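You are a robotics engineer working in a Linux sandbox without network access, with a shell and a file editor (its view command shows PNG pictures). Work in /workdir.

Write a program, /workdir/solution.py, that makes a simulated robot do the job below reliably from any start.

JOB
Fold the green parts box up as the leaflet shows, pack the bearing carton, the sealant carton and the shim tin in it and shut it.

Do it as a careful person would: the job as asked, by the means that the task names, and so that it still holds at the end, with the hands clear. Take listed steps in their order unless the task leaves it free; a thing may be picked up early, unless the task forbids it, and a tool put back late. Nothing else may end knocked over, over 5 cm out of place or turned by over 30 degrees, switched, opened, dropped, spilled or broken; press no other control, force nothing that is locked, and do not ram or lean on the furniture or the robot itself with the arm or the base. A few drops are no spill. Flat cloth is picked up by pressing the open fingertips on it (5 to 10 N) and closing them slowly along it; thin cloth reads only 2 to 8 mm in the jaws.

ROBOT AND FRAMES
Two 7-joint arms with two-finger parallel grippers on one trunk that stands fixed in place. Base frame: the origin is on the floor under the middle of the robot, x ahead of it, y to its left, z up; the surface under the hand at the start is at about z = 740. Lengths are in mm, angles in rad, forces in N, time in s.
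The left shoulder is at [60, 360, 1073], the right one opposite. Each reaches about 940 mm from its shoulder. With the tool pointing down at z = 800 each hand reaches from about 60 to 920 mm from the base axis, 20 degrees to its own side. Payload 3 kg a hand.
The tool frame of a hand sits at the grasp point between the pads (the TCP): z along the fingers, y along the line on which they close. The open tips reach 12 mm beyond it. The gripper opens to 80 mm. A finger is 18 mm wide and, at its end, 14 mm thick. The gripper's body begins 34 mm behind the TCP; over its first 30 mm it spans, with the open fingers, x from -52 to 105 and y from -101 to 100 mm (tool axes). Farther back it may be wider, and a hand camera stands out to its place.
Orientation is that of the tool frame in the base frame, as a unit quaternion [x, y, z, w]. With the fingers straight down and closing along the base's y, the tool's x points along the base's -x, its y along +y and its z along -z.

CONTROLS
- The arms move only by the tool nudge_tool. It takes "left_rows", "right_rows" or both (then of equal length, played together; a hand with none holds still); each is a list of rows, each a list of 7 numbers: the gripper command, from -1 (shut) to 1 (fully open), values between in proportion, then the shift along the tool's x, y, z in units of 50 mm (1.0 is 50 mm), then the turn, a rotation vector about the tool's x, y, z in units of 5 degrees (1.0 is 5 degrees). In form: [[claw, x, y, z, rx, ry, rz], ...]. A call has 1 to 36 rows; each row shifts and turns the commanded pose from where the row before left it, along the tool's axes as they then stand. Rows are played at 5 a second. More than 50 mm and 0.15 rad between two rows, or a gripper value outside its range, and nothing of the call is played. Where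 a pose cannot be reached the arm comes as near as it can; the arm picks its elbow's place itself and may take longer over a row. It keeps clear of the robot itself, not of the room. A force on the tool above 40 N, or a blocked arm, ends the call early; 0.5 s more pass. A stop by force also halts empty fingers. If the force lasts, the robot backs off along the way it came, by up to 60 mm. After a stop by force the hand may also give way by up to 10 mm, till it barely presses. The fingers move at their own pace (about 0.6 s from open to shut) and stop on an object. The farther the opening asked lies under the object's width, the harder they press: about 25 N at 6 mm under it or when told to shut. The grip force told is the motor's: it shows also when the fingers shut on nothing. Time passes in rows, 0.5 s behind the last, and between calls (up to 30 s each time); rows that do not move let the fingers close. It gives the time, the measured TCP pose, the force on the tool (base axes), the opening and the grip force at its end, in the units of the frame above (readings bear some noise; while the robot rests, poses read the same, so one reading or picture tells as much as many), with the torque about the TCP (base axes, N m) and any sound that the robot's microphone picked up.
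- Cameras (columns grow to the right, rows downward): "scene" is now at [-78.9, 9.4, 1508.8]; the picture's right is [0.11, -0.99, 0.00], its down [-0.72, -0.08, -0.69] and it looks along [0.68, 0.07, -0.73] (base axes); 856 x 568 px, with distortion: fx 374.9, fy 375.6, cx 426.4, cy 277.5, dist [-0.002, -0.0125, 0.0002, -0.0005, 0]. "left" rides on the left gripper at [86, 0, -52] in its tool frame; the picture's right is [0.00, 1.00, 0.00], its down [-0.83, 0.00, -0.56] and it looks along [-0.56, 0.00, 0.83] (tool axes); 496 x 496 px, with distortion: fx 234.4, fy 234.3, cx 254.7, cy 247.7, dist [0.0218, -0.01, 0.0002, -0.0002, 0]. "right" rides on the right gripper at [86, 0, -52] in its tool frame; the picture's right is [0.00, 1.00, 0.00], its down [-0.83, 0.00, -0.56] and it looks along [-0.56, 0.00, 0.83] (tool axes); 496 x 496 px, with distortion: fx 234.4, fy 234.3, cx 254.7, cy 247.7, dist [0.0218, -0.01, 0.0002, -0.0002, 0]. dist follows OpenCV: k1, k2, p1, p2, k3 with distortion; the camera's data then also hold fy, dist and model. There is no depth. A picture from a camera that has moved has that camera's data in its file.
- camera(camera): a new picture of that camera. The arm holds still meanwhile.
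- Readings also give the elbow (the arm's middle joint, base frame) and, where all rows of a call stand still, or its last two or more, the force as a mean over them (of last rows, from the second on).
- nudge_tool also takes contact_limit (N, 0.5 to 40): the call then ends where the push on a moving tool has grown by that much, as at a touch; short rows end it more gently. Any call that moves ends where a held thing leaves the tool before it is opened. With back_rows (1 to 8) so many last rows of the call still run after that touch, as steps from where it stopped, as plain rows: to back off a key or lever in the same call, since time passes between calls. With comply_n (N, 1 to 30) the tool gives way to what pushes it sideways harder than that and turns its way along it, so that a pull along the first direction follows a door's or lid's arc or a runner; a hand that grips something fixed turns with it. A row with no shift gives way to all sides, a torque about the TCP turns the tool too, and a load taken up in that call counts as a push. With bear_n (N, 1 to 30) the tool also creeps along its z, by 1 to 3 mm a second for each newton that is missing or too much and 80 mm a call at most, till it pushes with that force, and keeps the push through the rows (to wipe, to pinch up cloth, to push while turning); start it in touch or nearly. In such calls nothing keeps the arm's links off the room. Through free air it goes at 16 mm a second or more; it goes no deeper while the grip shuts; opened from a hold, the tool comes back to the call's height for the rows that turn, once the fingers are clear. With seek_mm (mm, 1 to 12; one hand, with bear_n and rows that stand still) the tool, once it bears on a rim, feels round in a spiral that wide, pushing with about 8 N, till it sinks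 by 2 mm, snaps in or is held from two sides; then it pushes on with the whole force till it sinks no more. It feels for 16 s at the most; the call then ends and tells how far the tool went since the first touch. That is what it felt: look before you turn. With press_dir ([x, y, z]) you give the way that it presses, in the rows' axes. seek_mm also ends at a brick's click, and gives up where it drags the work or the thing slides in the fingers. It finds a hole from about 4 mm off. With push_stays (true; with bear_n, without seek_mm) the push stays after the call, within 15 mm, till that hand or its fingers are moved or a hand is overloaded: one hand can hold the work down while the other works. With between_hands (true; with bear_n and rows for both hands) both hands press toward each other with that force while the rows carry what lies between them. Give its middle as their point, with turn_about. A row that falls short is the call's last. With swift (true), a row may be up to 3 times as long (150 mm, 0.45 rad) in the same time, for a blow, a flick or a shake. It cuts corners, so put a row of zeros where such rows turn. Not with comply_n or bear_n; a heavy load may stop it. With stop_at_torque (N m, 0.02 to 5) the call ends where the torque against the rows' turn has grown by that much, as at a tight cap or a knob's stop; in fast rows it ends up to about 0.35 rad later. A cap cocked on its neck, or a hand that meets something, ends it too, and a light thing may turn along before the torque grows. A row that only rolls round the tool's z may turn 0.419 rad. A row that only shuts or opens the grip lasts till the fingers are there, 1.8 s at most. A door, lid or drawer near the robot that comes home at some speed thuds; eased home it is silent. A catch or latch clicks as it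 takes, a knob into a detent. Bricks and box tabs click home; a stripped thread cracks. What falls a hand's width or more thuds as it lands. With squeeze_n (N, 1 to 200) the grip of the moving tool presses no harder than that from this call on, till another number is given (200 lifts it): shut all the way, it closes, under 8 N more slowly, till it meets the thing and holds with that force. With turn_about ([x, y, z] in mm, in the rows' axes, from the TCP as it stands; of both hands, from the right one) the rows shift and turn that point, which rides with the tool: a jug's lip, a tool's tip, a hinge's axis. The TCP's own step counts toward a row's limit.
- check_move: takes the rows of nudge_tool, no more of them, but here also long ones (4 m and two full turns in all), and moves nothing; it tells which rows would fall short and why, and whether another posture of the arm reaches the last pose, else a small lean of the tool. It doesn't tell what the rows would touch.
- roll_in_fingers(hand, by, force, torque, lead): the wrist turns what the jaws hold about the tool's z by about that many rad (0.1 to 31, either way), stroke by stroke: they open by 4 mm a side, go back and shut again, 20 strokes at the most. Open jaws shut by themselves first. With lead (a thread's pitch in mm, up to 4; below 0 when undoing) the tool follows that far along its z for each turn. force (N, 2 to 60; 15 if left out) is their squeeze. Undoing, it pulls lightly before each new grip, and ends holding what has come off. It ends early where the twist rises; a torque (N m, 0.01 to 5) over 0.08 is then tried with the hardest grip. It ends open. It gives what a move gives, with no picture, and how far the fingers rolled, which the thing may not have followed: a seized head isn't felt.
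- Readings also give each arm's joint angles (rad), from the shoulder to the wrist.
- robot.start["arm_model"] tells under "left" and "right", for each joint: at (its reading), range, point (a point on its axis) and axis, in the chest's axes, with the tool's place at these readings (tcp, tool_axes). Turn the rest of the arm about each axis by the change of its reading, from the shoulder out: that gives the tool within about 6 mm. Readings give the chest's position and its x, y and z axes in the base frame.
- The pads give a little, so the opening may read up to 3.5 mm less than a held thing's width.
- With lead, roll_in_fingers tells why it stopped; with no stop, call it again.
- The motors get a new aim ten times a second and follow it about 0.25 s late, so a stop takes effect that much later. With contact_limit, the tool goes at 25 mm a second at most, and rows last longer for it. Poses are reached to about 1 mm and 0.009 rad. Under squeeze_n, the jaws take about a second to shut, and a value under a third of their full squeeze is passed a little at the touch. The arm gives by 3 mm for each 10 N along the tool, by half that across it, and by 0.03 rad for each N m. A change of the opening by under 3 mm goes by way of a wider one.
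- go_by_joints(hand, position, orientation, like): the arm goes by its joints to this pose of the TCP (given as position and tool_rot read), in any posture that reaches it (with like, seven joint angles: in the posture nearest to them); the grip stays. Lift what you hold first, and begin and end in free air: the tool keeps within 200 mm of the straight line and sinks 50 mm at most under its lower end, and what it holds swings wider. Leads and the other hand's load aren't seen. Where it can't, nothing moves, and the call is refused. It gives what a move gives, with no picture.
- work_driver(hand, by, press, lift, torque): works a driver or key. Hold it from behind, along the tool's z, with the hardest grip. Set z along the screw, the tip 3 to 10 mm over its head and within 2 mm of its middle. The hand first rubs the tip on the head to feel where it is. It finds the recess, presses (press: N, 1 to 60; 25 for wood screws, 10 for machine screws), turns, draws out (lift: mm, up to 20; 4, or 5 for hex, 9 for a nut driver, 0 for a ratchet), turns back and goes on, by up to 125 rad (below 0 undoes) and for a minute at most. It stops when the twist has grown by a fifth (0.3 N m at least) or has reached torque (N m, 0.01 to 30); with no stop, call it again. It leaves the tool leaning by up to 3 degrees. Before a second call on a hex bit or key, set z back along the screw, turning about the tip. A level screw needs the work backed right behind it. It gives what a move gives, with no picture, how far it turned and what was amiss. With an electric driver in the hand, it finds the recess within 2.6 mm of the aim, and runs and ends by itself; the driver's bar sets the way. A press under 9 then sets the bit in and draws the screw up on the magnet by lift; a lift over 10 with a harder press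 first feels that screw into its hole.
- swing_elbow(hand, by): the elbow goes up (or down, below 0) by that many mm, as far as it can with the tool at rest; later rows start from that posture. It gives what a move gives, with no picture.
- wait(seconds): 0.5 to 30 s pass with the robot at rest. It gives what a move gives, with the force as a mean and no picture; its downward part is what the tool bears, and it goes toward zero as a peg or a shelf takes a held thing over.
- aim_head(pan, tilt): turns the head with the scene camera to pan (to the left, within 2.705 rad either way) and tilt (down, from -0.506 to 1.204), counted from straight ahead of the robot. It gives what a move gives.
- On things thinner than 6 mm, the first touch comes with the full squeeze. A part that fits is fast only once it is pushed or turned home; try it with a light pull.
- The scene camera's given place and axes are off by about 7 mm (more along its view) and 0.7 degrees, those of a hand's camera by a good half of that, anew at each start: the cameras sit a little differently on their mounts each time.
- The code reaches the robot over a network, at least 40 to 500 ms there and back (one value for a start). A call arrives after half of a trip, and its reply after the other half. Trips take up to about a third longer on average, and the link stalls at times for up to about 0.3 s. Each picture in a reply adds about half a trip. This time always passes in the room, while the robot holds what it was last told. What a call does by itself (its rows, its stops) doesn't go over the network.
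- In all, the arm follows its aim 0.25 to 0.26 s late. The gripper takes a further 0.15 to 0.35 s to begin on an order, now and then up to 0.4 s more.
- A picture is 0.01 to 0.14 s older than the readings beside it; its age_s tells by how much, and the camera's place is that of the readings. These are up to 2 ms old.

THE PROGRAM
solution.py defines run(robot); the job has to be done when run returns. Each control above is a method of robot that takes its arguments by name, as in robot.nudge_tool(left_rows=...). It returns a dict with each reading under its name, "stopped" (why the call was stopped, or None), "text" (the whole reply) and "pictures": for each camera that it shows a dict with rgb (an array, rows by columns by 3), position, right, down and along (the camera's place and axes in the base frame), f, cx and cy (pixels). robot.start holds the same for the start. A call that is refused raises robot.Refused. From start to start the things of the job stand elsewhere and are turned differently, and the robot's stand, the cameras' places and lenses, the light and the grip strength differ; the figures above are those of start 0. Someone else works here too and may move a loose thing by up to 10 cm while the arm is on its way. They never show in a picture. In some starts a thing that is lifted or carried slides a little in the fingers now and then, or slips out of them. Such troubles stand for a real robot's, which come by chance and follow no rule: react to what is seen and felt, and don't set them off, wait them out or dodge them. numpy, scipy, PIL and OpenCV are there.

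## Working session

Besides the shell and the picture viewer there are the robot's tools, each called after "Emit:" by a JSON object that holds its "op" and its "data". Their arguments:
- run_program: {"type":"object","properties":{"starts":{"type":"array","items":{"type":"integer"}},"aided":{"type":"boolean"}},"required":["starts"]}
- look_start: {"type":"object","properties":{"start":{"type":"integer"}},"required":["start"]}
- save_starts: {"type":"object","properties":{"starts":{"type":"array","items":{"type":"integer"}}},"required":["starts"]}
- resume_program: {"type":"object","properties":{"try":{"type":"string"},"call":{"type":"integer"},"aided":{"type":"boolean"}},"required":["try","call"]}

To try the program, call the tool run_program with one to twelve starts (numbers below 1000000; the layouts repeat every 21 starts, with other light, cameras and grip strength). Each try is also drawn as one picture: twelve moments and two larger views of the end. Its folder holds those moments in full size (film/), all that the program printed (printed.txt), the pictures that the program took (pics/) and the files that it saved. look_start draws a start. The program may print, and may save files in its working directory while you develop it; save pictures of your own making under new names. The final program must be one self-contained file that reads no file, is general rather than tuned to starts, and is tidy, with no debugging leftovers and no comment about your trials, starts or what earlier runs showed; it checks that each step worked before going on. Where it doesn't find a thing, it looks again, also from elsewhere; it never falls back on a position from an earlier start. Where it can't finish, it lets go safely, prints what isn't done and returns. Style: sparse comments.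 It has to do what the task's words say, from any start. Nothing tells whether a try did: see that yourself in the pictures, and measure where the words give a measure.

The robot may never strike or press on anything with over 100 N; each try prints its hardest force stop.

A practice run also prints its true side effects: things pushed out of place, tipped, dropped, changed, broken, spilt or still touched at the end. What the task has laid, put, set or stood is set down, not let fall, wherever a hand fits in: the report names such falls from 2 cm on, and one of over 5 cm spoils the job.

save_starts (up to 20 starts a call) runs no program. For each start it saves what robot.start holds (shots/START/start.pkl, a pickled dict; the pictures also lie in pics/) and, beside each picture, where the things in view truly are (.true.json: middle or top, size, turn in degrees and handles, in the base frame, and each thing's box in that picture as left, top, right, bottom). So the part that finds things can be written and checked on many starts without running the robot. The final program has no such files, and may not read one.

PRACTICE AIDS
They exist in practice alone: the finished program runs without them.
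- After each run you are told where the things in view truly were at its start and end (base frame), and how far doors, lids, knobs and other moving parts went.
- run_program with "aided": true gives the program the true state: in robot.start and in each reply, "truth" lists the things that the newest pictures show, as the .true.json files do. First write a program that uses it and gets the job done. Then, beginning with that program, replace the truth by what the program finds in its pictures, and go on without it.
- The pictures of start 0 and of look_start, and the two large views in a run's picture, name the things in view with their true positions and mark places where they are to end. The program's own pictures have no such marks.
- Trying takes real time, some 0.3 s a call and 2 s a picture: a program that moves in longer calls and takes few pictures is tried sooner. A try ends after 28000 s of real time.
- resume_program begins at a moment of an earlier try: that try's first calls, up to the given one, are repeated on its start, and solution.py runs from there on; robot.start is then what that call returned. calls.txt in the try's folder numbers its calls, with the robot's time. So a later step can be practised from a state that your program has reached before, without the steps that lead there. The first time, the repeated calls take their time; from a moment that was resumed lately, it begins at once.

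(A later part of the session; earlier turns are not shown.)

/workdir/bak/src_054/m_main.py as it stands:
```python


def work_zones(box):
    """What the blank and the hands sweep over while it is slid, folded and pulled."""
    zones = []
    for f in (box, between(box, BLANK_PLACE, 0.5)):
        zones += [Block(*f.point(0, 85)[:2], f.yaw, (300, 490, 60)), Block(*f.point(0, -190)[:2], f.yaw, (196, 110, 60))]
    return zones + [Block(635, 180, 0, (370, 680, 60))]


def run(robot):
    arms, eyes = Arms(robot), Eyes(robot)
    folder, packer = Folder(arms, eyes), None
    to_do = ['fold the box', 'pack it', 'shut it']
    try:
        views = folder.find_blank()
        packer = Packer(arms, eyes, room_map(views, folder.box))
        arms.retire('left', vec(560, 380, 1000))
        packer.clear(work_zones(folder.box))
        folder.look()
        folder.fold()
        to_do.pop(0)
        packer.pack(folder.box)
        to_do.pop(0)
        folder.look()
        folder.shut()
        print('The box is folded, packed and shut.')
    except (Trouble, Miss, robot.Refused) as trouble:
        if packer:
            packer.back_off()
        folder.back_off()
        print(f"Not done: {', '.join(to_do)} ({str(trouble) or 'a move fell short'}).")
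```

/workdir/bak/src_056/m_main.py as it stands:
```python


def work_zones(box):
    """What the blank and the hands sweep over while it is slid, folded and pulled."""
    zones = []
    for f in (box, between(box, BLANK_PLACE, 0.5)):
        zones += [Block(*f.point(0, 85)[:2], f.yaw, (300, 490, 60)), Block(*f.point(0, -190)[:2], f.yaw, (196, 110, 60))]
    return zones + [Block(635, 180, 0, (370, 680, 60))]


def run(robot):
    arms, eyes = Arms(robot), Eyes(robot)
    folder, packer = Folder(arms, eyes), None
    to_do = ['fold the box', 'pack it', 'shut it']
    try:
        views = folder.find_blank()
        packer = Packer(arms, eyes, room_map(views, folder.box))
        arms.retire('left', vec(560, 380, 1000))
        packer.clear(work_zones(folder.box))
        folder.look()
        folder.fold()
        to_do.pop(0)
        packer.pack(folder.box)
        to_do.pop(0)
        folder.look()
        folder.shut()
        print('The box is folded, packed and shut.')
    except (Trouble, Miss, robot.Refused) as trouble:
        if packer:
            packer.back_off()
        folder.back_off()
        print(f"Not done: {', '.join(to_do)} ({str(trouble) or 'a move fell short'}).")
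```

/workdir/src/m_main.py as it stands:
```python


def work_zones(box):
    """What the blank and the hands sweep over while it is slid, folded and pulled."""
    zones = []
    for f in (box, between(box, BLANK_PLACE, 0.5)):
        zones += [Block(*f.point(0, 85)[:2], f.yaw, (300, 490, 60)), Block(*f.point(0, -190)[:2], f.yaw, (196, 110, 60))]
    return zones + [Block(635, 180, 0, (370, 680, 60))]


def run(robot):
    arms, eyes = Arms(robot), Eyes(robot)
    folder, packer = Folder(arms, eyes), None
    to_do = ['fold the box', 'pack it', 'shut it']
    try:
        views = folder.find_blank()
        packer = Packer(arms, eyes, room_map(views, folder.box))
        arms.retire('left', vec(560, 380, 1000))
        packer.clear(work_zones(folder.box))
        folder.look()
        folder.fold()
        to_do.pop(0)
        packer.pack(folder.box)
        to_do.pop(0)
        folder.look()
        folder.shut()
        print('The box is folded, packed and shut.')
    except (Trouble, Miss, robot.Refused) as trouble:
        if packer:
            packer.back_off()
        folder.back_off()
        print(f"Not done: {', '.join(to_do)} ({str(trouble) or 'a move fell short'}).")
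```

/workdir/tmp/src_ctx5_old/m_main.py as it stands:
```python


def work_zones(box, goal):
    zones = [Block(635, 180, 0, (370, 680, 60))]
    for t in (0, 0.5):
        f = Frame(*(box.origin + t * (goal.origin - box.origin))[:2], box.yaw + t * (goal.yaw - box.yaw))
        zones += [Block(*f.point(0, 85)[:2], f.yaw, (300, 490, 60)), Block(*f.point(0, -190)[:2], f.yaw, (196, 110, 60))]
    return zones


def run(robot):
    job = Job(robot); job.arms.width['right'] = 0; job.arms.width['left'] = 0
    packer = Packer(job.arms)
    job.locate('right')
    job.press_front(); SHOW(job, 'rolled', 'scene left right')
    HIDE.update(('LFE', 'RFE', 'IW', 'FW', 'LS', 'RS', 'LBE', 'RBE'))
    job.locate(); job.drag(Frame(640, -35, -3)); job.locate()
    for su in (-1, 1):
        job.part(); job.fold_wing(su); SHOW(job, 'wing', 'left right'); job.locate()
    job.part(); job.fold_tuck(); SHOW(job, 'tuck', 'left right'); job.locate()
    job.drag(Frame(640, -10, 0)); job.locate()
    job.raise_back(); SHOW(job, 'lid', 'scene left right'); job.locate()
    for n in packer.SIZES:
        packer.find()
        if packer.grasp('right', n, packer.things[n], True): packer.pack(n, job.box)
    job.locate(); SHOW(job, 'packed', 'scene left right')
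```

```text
truly, at the start (base frame, mm): green parts box middle [707.0, 368.0, 741.0], turned 6.0 degrees; bearing carton middle [634.0, 63.0, 749.0], turned -98.0 degrees; green parts box inside top [707.0, 369.0, 743.0], turned 6.0 degrees; sealant carton middle [850.0, 75.0, 750.0], turned 167.0 degrees; shim tin middle [755.0, -35.0, 749.0], turned 65.0 degrees; green parts box left side middle [590.0, 355.0, 741.0], turned to 0.0 degrees (shut 90.0, open 0.0); green parts box left back ear middle [576.0, 477.0, 741.0], turned to 0.0 degrees (shut 90.0, open 0.0); selector rail middle [626.0, -425.0, 759.0], turned -90.0 degrees; green parts box left front ear middle [603.0, 233.0, 741.0], turned to -0.0 degrees (shut 90.0, open 0.0); green parts box back wall middle [694.0, 490.0, 741.0], turned to -0.0 degrees (shut 90.0, open 0.0); selector rail middle [670.0, -425.0, 759.0], turned -90.0 degrees; green parts box left lid wing middle [573.0, 599.0, 741.0], turned to 0.0 degrees (shut 90.0, open 0.0); green parts box front wall middle [721.0, 245.0, 741.0], turned to -0.0 degrees (shut 90.0, open 0.0); selector rail middle [714.0, -425.0, 759.0], turned -90.0 degrees; green parts box wall top middle [724.0, 215.0, 741.0], turned to -0.0 degrees (shut 90.0, open 0.0); green parts box lid middle [681.0, 608.0, 741.0], turned to 0.0 degrees (shut 90.0, open 0.0)
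truly, at the end (base frame, mm): green parts box middle [639.0, -34.0, 741.0], turned -3.0 degrees; green parts box wall top middle [635.0, -127.0, 795.0], turned to 83.7 degrees (shut 90.0, open 0.0); green parts box left lid wing middle [552.0, -26.0, 775.0], turned to 87.9 degrees (shut 90.0, open 0.0); green parts box left side middle [548.0, -30.0, 768.0], turned to 89.2 degrees (shut 90.0, open 0.0); green parts box lid flap middle [635.0, -119.0, 775.0], turned to 87.9 degrees (shut 90.0, open 0.0); green parts box left back ear middle [581.0, 62.0, 768.0], turned to 89.4 degrees (shut 90.0, open 0.0); green parts box lid middle [640.0, -27.0, 796.0], turned to 91.7 degrees (shut 90.0, open 0.0); green parts box inner wall middle [635.0, -124.0, 769.0], turned to 95.5 degrees (shut 90.0, open 0.0); green parts box front wall middle [635.0, -131.0, 768.0], turned to 89.5 degrees (shut 90.0, open 0.0); green parts box back wall middle [644.0, 64.0, 768.0], turned to 87.6 degrees (shut 90.0, open 0.0); green parts box right side middle [731.0, -39.0, 768.0], turned to 89.2 degrees (shut 90.0, open 0.0); selector rail middle [626.0, -425.0, 759.0], turned -90.0 degrees; selector rail middle [670.0, -425.0, 759.0], turned -90.0 degrees
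truly, parts that move: green parts box left side turns from 90 (shut) to 0 (open) degrees: 0 at the start, -0.3 to 146.9 on the way, 89.2 at the end; green parts box left back ear turns from 90 (shut) to 0 (open) degrees: 0 at the start, -27.9 to 141.6 on the way, 89.4 at the end; green parts box left front ear turns from 90 (shut) to 0 (open) degrees: -0 at the start, -27.9 to 143.1 on the way, 89.6 at the end; green parts box back wall turns from 90 (shut) to 0 (open) degrees: -0 at the start, -1.4 to 90.5 on the way, 87.6 at the end; green parts box left lid wing turns from 90 (shut) to 0 (open) degrees: 0 at the start, 0 to 148.2 on the way, 87.9 at the end; green parts box front wall turns from 90 (shut) to 0 (open) degrees: -0 at the start, -0.1 to 91 on the way, 89.5 at the end; green parts box wall top turns from 90 (shut) to 0 (open) degrees: -0 at the start, -0.5 to 89.2 on the way, 83.7 at the end; green parts box lid turns from 90 (shut) to 0 (open) degrees: 0 at the start, -0.4 to 91.7 on the way, 91.7 at the end
The box is folded, packed and shut.

start 49: the program ran to its end; ended at 1065 s after 430 calls; force stops 0; side effects: none; picture: runs/060_start49/film.png
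truly, at the start (base frame, mm): green parts box middle [677.0, 252.0, 741.0], turned -18.0 degrees; bearing carton middle [627.0, 6.0, 749.0], turned -129.0 degrees; green parts box inside top [677.0, 253.0, 743.0], turned -18.0 degrees; sealant carton middle [759.0, -120.0, 750.0], turned 41.0 degrees; shim tin middle [715.0, 4.0, 749.0], turned 60.0 degrees; green parts box left side middle [564.0, 289.0, 741.0], turned to 0.0 degrees (shut 90.0, open 0.0); green parts box left back ear middle [603.0, 405.0, 741.0], turned to 0.0 degrees (shut 90.0, open 0.0); green parts box back wall middle [715.0, 369.0, 741.0], turned to -0.0 degrees (shut 90.0, open 0.0); green parts box left front ear middle [526.0, 173.0, 741.0], turned to -0.0 degrees (shut 90.0, open 0.0); green parts box left lid wing middle [651.0, 518.0, 741.0], turned to 0.0 degrees (shut 90.0, open 0.0); green parts box front wall middle [638.0, 135.0, 741.0], turned to -0.0 degrees (shut 90.0, open 0.0); green parts box lid middle [753.0, 481.0, 741.0], turned to 0.0 degrees (shut 90.0, open 0.0); green parts box right side middle [789.0, 215.0, 741.0], turned to 0.0 degrees (shut 90.0, open 0.0); green parts box right back ear middle [827.0, 331.0, 741.0], turned to 0.0 degrees (shut 90.0, open 0.0); green parts box wall top middle [628.0, 106.0, 741.0], turned to -0.0 degrees (shut 90.0, open 0.0); green parts box inner wall middle [619.0, 79.0, 741.0], turned to -0.0 degrees (shut 90.0, open 0.0)
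truly, at the end (base frame, mm): green parts box wall top middle [637.0, -128.0, 795.0], turned to 83.9 degrees (shut 90.0, open 0.0); green parts box left lid wing middle [554.0, -27.0, 771.0], turned to 88.8 degrees (shut 90.0, open 0.0); green parts box left side middle [549.0, -31.0, 768.0], turned to 89.5 degrees (shut 90.0, open 0.0); green parts box left back ear middle [583.0, 61.0, 768.0], turned to 89.6 degrees (shut 90.0, open 0.0); green parts box inner wall middle [637.0, -125.0, 769.0], turned to 95.3 degrees (shut 90.0, open 0.0); green parts box front wall middle [637.0, -132.0, 768.0], turned to 89.5 degrees (shut 90.0, open 0.0); green parts box lid flap middle [637.0, -120.0, 768.0], turned to 86.2 degrees (shut 90.0, open 0.0); green parts box lid middle [641.0, -28.0, 792.0], turned to 93.6 degrees (shut 90.0, open 0.0); green parts box back wall middle [646.0, 63.0, 768.0], turned to 87.7 degrees (shut 90.0, open 0.0); green parts box right side middle [733.0, -39.0, 768.0], turned to 89.5 degrees (shut 90.0, open 0.0); selector rail middle [576.0, -475.0, 759.0], turned -90.0 degrees; selector rail middle [620.0, -475.0, 759.0], turned -90.0 degrees
truly, parts that move: green parts box left side turns from 90 (shut) to 0 (open) degrees: 0 at the start, 0 to 146.7 on the way, 89.5 at the end; green parts box left back ear turns from 90 (shut) to 0 (open) degrees: 0 at the start, -27.9 to 144.8 on the way, 89.6 at the end; green parts box back wall turns from 90 (shut) to 0 (open) degrees: -0 at the start, -1.8 to 90.5 on the way, 87.7 at the end; green parts box left front ear turns from 90 (shut) to 0 (open) degrees: -0 at the start, -27.9 to 142.4 on the way, 89.6 at the end; green parts box left lid wing turns from 90 (shut) to 0 (open) degrees: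 0 at the start, 0 to 150.6 on the way, 88.8 at the end; green parts box front wall turns from 90 (shut) to 0 (open) degrees: -0 at the start, -0.1 to 91.6 on the way, 89.5 at the end; green parts box lid turns from 90 (shut) to 0 (open) degrees: 0 at the start, -0.7 to 93.6 on the way, 93.6 at the end; green parts box right side turns from 90 (shut) to 0 (open) degrees: 0 at the start, 0 to 146.7 on the way, 89.5 at the end
The box is folded, packed and shut.

start 50: the program ran to its end; ended at 1044 s after 442 calls; force stops 0; side effects: none; picture: runs/060_start50/film.png
truly, at the start (base frame, mm): green parts box middle [662.0, 212.0, 741.0], turned 20.0 degrees; bearing carton middle [658.0, -197.0, 749.0], turned -42.0 degrees; green parts box inside top [661.0, 214.0, 743.0], turned 20.0 degrees; sealant carton middle [797.0, -155.0, 750.0], turned 109.0 degrees; shim tin middle [569.0, -96.0, 749.0], turned 148.0 degrees; green parts box left back ear middle [508.0, 286.0, 741.0], turned to 0.0 degrees (shut 90.0, open 0.0); green parts box left side middle [551.0, 171.0, 741.0], turned to 0.0 degrees (shut 90.0, open 0.0); green parts box back wall middle [619.0, 328.0, 741.0], turned to -0.0 degrees (shut 90.0, open 0.0); green parts box left lid wing middle [475.0, 404.0, 741.0], turned to 0.0 degrees (shut 90.0, open 0.0); green parts box left front ear middle [594.0, 56.0, 741.0], turned to -0.0 degrees (shut 90.0, open 0.0); green parts box lid middle [577.0, 438.0, 741.0], turned to -0.0 degrees (shut 90.0, open 0.0); green parts box front wall middle [705.0, 97.0, 741.0], turned to -0.0 degrees (shut 90.0, open 0.0); green parts box right back ear middle [730.0, 368.0, 741.0], turned to 0.0 degrees (shut 90.0, open 0.0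); green parts box wall top middle [715.0, 69.0, 741.0], turned to -0.0 degrees (shut 90.0, open 0.0); green parts box right side middle [773.0, 254.0, 741.0], turned to 0.0 degrees (shut 90.0, open 0.0); green parts box inner wall middle [726.0, 41.0, 741.0], turned to -0.0 degrees (shut 90.0, open 0.0)
truly, at the end (base frame, mm): green parts box middle [651.0, -31.0, 741.0], turned 1.0 degrees; green parts box wall top middle [652.0, -124.0, 795.0], turned to 84.5 degrees (shut 90.0, open 0.0); green parts box left lid wing middle [563.0, -29.0, 776.0], turned to 87.9 degrees (shut 90.0, open 0.0); green parts box left side middle [559.0, -32.0, 768.0], turned to 89.1 degrees (shut 90.0, open 0.0); green parts box lid flap middle [652.0, -116.0, 778.0], turned to 88.6 degrees (shut 90.0, open 0.0); green parts box left back ear middle [587.0, 62.0, 768.0], turned to 89.4 degrees (shut 90.0, open 0.0); green parts box lid middle [651.0, -24.0, 797.0], turned to 90.8 degrees (shut 90.0, open 0.0); green parts box inner wall middle [652.0, -121.0, 769.0], turned to 94.7 degrees (shut 90.0, open 0.0); green parts box front wall middle [652.0, -128.0, 768.0], turned to 89.5 degrees (shut 90.0, open 0.0); green parts box back wall middle [650.0, 67.0, 768.0], turned to 87.5 degrees (shut 90.0, open 0.0); green parts box right side middle [743.0, -30.0, 768.0], turned to 89.1 degrees (shut 90.0, open 0.0)
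truly, parts that move: green parts box left back ear turns from 90 (shut) to 0 (open) degrees: 0 at the start, -29 to 143.5 on the way, 89.4 at the end; green parts box left side turns from 90 (shut) to 0 (open) degrees: 0 at the start, 0 to 147.2 on the way, 89.1 at the end; green parts box back wall turns from 90 (shut) to 0 (open) degrees: -0 at the start, -1.3 to 90.5 on the way, 87.5 at the end; green parts box left lid wing turns from 90 (shut) to 0 (open) degrees: 0 at the start, 0 to 146.4 on the way, 87.9 at the end; green parts box left front ear turns from 90 (shut) to 0 (open) degrees: -0 at the start, -29 to 144 on the way, 89.6 at the end; green parts box lid turns from 90 (shut) to 0 (open) degrees: -0 at the start, -0.4 to 90.8 on the way, 90.8 at the end; green parts box front wall turns from 90 (shut) to 0 (open) degrees: -0 at the start, -0.2 to 91.6 on the way, 89.5 at the end; green parts box right back ear turns from 90 (shut) to 0 (open) degrees: 0 at the start, -27.9 to 142.4 on the way, 89.4 at the end
The box is folded, packed and shut.

start 51: the program ran to its end; ended at 1047 s after 400 calls; force stops 0; side effects: none; picture: runs/060_start51/film.png
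truly, at the start (base frame, mm): green parts box middle [657.0, 243.0, 741.0], turned 10.0 degrees; bearing carton middle [821.0, -80.0, 749.0], turned -153.0 degrees; green parts box inside top [657.0, 244.0, 743.0], turned 10.0 degrees; sealant carton middle [632.0, -89.0, 750.0], turned -68.0 degrees; shim tin middle [729.0, -87.0, 749.0], turned -113.0 degrees; green parts box left side middle [541.0, 222.0, 741.0], turned to 0.0 degrees (shut 90.0, open 0.0); green parts box left back ear middle [520.0, 343.0, 741.0], turned to 0.0 degrees (shut 90.0, open 0.0); green parts box left front ear middle [562.0, 102.0, 741.0], turned to -0.0 degrees (shut 90.0, open 0.0); green parts box back wall middle [636.0, 364.0, 741.0], turned to -0.0 degrees (shut 90.0, open 0.0); green parts box left lid wing middle [509.0, 465.0, 741.0], turned to 0.0 degrees (shut 90.0, open 0.0); green parts box front wall middle [678.0, 121.0, 741.0], turned to -0.0 degrees (shut 90.0, open 0.0); green parts box wall top middle [683.0, 92.0, 741.0], turned to -0.0 degrees (shut 90.0, open 0.0); green parts box lid middle [616.0, 480.0, 741.0], turned to 0.0 degrees (shut 90.0, open 0.0); green parts box inner wall middle [688.0, 63.0, 741.0], turned to -0.0 degrees (shut 90.0, open 0.0); green parts box right side middle [773.0, 263.0, 741.0], turned to 0.0 degrees (shut 90.0, open 0.0); green parts box right back ear middle [752.0, 383.0, 741.0], turned to 0.0 degrees (shut 90.0, open 0.0)
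truly, at the end (base frame, mm): green parts box middle [648.0, -33.0, 741.0], turned -1.0 degrees; green parts box wall top middle [647.0, -126.0, 795.0], turned to 84.7 degrees (shut 90.0, open 0.0); green parts box left lid wing middle [560.0, -28.0, 774.0], turned to 87.9 degrees (shut 90.0, open 0.0); green parts box left side middle [556.0, -32.0, 768.0], turned to 89.3 degrees (shut 90.0, open 0.0); green parts box lid flap middle [647.0, -118.0, 773.0], turned to 87.4 degrees (shut 90.0, open 0.0); green parts box left back ear middle [586.0, 61.0, 768.0], turned to 89.5 degrees (shut 90.0, open 0.0); green parts box inner wall middle [647.0, -122.0, 769.0], turned to 94.5 degrees (shut 90.0, open 0.0); green parts box front wall middle [647.0, -129.0, 768.0], turned to 89.5 degrees (shut 90.0, open 0.0); green parts box lid middle [648.0, -26.0, 795.0], turned to 92.3 degrees (shut 90.0, open 0.0); green parts box back wall middle [649.0, 65.0, 768.0], turned to 87.6 degrees (shut 90.0, open 0.0); green parts box right side middle [740.0, -34.0, 768.0], turned to 89.3 degrees (shut 90.0, open 0.0)
truly, parts that move: green parts box left side turns from 90 (shut) to 0 (open) degrees: 0 at the start, 0 to 146.7 on the way, 89.3 at the end; green parts box left back ear turns from 90 (shut) to 0 (open) degrees: 0 at the start, -27.9 to 143.5 on the way, 89.5 at the end; green parts box left front ear turns from 90 (shut) to 0 (open) degrees: -0 at the start, -27.9 to 144.1 on the way, 89.6 at the end; green parts box back wall turns from 90 (shut) to 0 (open) degrees: -0 at the start, -1.3 to 90.5 on the way, 87.6 at the end; green parts box left lid wing turns from 90 (shut) to 0 (open) degrees: 0 at the start, 0 to 148.5 on the way, 87.9 at the end; green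 parts box front wall turns from 90 (shut) to 0 (open) degrees: -0 at the start, -0.1 to 91 on the way, 89.5 at the end; green parts box wall top turns from 90 (shut) to 0 (open) degrees: -0 at the start, -0.5 to 89.2 on the way, 84.7 at the end; green parts box lid turns from 90 (shut) to 0 (open) degrees: 0 at the start, -0.7 to 92.3 on the way, 92.3 at the end
The box is folded, packed and shut.

start 52: the program ran to its end; ended at 929 s after 384 calls; force stops 0; side effects: none; picture: runs/060_start52/film.png
truly, at the start (base frame, mm): green parts box middle [645.0, 199.0, 741.0], turned -2.0 degrees; bearing carton middle [709.0, -209.0, 749.0], turned -118.0 degrees; green parts box inside top [645.0, 200.0, 743.0], turned -2.0 degrees; sealant carton middle [870.0, -15.0, 750.0], turned 166.0 degrees; shim tin middle [820.0, -253.0, 749.0], turned -165.0 degrees; green parts box left side middle [527.0, 203.0, 741.0], turned to -0.0 degrees (shut 90.0, open 0.0); green parts box left back ear middle [532.0, 325.0, 741.0], turned to 0.0 degrees (shut 90.0, open 0.0); green parts box left front ear middle [523.0, 81.0, 741.0], turned to -0.0 degrees (shut 90.0, open 0.0); green parts box back wall middle [650.0, 322.0, 741.0], turned to -0.0 degrees (shut 90.0, open 0.0); green parts box front wall middle [641.0, 76.0, 741.0], turned to -0.0 degrees (shut 90.0, open 0.0); green parts box wall top middle [640.0, 46.0, 741.0], turned to -0.0 degrees (shut 90.0, open 0.0); green parts box right side middle [763.0, 195.0, 741.0], turned to 0.0 degrees (shut 90.0, open 0.0); green parts box inner wall middle [639.0, 16.0, 741.0], turned to -0.0 degrees (shut 90.0, open 0.0); green parts box left lid wing middle [546.0, 447.0, 741.0], turned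 to 0.0 degrees (shut 90.0, open 0.0); green parts box right back ear middle [768.0, 317.0, 741.0], turned to 0.0 degrees (shut 90.0, open 0.0); green parts box lid middle [654.0, 440.0, 741.0], turned to 0.0 degrees (shut 90.0, open 0.0)
truly, at the end (base frame, mm): green parts box wall top middle [644.0, -130.0, 795.0], turned to 84.3 degrees (shut 90.0, open 0.0); green parts box left lid wing middle [557.0, -32.0, 773.0], turned to 88.0 degrees (shut 90.0, open 0.0); green parts box left side middle [553.0, -35.0, 768.0], turned to 89.3 degrees (shut 90.0, open 0.0); green parts box left back ear middle [584.0, 58.0, 768.0], turned to 89.6 degrees (shut 90.0, open 0.0); green parts box lid flap middle [644.0, -122.0, 771.0], turned to 87.0 degrees (shut 90.0, open 0.0); green parts box inner wall middle [644.0, -126.0, 769.0], turned to 94.9 degrees (shut 90.0, open 0.0); green parts box front wall middle [644.0, -133.0, 768.0], turned to 89.5 degrees (shut 90.0, open 0.0); green parts box lid middle [645.0, -29.0, 794.0], turned to 92.7 degrees (shut 90.0, open 0.0); green parts box back wall middle [646.0, 61.0, 768.0], turned to 87.6 degrees (shut 90.0, open 0.0); green parts box right side middle [737.0, -38.0, 768.0], turned to 89.3 degrees (shut 90.0, open 0.0)
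truly, parts that move: green parts box left side turns from 90 (shut) to 0 (open) degrees: -0 at the start, -0 to 146.8 on the way, 89.3 at the end; green parts box left back ear turns from 90 (shut) to 0 (open) degrees: 0 at the start, -27.9 to 142.9 on the way, 89.6 at the end; green parts box left front ear turns from 90 (shut) to 0 (open) degrees: -0 at the start, -27.9 to 143 on the way, 89.6 at the end; green parts box back wall turns from 90 (shut) to 0 (open) degrees: -0 at the start, -1.7 to 90.5 on the way, 87.6 at the end; green parts box front wall turns from 90 (shut) to 0 (open) degrees: -0 at the start, -0 to 91.5 on the way, 89.5 at the end; green parts box wall top turns from 90 (shut) to 0 (open) degrees: -0 at the start, -0.4 to 89 on the way, 84.3 at the end; green parts box right side turns from 90 (shut) to 0 (open) degrees: 0 at the start, 0 to 147.1 on the way, 89.3 at the end; green parts box inner wall turns from 90 (shut) to 0 (open) degrees: -0 at the start, -0.1 to 125.4 on the way, 94.9 at the end
The box is folded, packed and shut.

start 53: the program ran to its end; ended at 1012 s after 415 calls; force stops 0; side effects: none; picture: runs/060_start53/film.png
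truly, at the start (base frame, mm): green parts box middle [731.0, 233.0, 741.0], turned 7.0 degrees; bearing carton middle [734.0, -72.0, 749.0], turned 59.0 degrees; green parts box inside top [730.0, 235.0, 743.0], turned 7.0 degrees; sealant carton middle [570.0, -160.0, 750.0], turned 88.0 degrees; shim tin middle [642.0, -54.0, 749.0], turned -46.0 degrees; green parts box left side middle [613.0, 219.0, 741.0], turned to 0.0 degrees (shut 90.0, open 0.0); green parts box left back ear middle [598.0, 340.0, 741.0], turned to 0.0 degrees (shut 90.0, open 0.0); green parts box left front ear middle [629.0, 97.0, 741.0], turned to -0.0 degrees (shut 90.0, open 0.0); green parts box inner wall middle [753.0, 52.0, 741.0], turned to -0.0 degrees (shut 90.0, open 0.0); green parts box wall top middle [750.0, 81.0, 741.0], turned to -0.0 degrees (shut 90.0, open 0.0); green parts box back wall middle [715.0, 356.0, 741.0], turned to -0.0 degrees (shut 90.0, open 0.0); green parts box front wall middle [746.0, 111.0, 741.0], turned to -0.0 degrees (shut 90.0, open 0.0); green parts box left lid wing middle [593.0, 463.0, 741.0], turned to 0.0 degrees (shut 90.0, open 0.0); selector rail middle [620.0, -525.0, 759.0], turned -90.0 degrees; selector rail middle [664.0, -525.0, 759.0], turned -90.0 degrees; selector rail middle [576.0, -525.0, 759.0], turned -90.0 degrees
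truly, at the end (base frame, mm): green parts box wall top middle [652.0, -126.0, 795.0], turned to 80.1 degrees (shut 90.0, open 0.0); green parts box left side middle [559.0, -34.0, 768.0], turned to 89.6 degrees (shut 90.0, open 0.0); green parts box left lid wing middle [562.0, -30.0, 771.0], turned to 88.0 degrees (shut 90.0, open 0.0); green parts box left back ear middle [586.0, 60.0, 768.0], turned to 89.7 degrees (shut 90.0, open 0.0); green parts box inner wall middle [652.0, -122.0, 770.0], turned to 99.1 degrees (shut 90.0, open 0.0); green parts box front wall middle [652.0, -129.0, 768.0], turned to 89.6 degrees (shut 90.0, open 0.0); green parts box lid flap middle [652.0, -117.0, 767.0], turned to 85.8 degrees (shut 90.0, open 0.0); green parts box lid middle [650.0, -25.0, 792.0], turned to 94.1 degrees (shut 90.0, open 0.0); green parts box back wall middle [648.0, 65.0, 768.0], turned to 87.7 degrees (shut 90.0, open 0.0); green parts box right side middle [742.0, -30.0, 768.0], turned to 89.6 degrees (shut 90.0, open 0.0)
truly, parts that move: green parts box left side turns from 90 (shut) to 0 (open) degrees: 0 at the start, 0 to 147.1 on the way, 89.6 at the end; green parts box left back ear turns from 90 (shut) to 0 (open) degrees: 0 at the start, -28.7 to 137.6 on the way, 89.7 at the end; green parts box left front ear turns from 90 (shut) to 0 (open) degrees: -0 at the start, -28.8 to 143 on the way, 89.6 at the end; green parts box inner wall turns from 90 (shut) to 0 (open) degrees: -0 at the start, -0.2 to 121.6 on the way, 99.1 at the end; green parts box wall top turns from 90 (shut) to 0 (open) degrees: -0 at the start, -0.4 to 88.8 on the way, 80.1 at the end; green parts box back wall turns from 90 (shut) to 0 (open) degrees: -0 at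 the start, -1.6 to 90.5 on the way, 87.7 at the end; green parts box front wall turns from 90 (shut) to 0 (open) degrees: -0 at the start, -0 to 91.5 on the way, 89.6 at the end; green parts box left lid wing turns from 90 (shut) to 0 (open) degrees: 0 at the start, 0 to 148.9 on the way, 88 at the end
The box is folded, packed and shut.
```

```bash
cd /workdir && cp -r src bak/src_060 && ls && wc -l src/*.py && cat build.sh && for d in runs/060_start*; do echo "== $d"; grep -E "MISS|FAILED|unseen|off |False|None|  ! " $d/dbg.txt | head -10; done
```

```text
__pycache__
bak
build.sh
pics
runs
shots
solution.py
src
start0
tmp
  236 src/a_core.py
  291 src/b_see.py
  487 src/c_fold.py
  306 src/d_pack.py
   32 src/m_main.py
  142 src/z_dbg.py
 1494 total
cd /workdir; cat src/a_core.py src/b_see.py src/c_fold.py src/d_pack.py src/m_main.py $([ "$1" = final ] || echo src/z_dbg.py) > solution.py; python3 -m py_compile solution.py
== runs/060_start42
  lean 20 z764.7 w9.5 0  lean 25 z764.3 w9.4 0  ! t504 heard: click, click
== runs/060_start43
  off bearing carton [2.2 0.5 5.5]
  off bearing carton [2.4 0.3 4. ]
  lean 17 z764.5 w9.2 0  lean 26 z764.2 w9.6 0  ! t448 heard: click, click
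== runs/060_start44
  lean 17 z764.7 w9.2 0  lean 25 z764.0 w9.2 0  ! t449 heard: click, click
== runs/060_start45
  lean 16 z765.0 w9.3 0  lean 26 z764.6 w9.3 0  lean 29 z762.8 w9.3 0  ! t466 heard: click, click
  MISS [('lift_flap', 718), ('heave', 704), ('_bear', 1451), ('bear_along', 709)]
== runs/060_start46
  lean 13 z763.6 w9.3 0  ! t491 heard: click, click
t880 take shim right None 77.4
== runs/060_start47
  lean 14 z764.8 w9.0 0  lean 23 z764.5 w9.0 0  lean 31 z763.2 w9.0 0  ! t536 heard: click, click
== runs/060_start48
  off bearing carton [0.1 4.3 1.7]
  off sealant carton [-1.1  9.6  0.1]
  off bearing carton [ 4.2 -0.7 -1.3]
  off sealant carton [-1.6  9.8  0.1]
  lean 16 z764.6 w9.1 0  lean 26 z764.2 w9.2 0  ! t508 heard: click, click
  off sealant carton [-1.2  9.6  0.2]
== runs/060_start49
t78 take seal right None 55.9
  lean 17 z769.3 w8.7 0  lean 21 z765.2 w8.8 0  lean 31 z764.7 w8.8 0  lean 32 z764.1 w8.8 0  lean 37 z763.7 w9.3 0  ! t535 heard: click, click
  brought False [680.4 -36.7 763.5]
== runs/060_start50
  lean 12 z765.2 w9.1 0  lean 25 z764.7 w9.1 0  lean 30 z764.4 w9.2 0  lean 34 z763.3 w9.0 0  ! t452 heard: click, click
  brought False [ 684. -240.  761.]
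== runs/060_start51
  lean 14 z764.5 w9.2 0  lean 25 z764.4 w9.3 0  lean 32 z763.9 w9.3 0  lean 32 z762.6 w9.6 0  ! t526 heard: click, click
== runs/060_start52
  lean 16 z764.6 w9.9 0  lean 27 z764.0 w9.7 0  ! t454 heard: click, click
== runs/060_start53
  lean 17 z764.6 w9.0 0  lean 26 z764.3 w9.0 0  ! t511 heard: click, click
```

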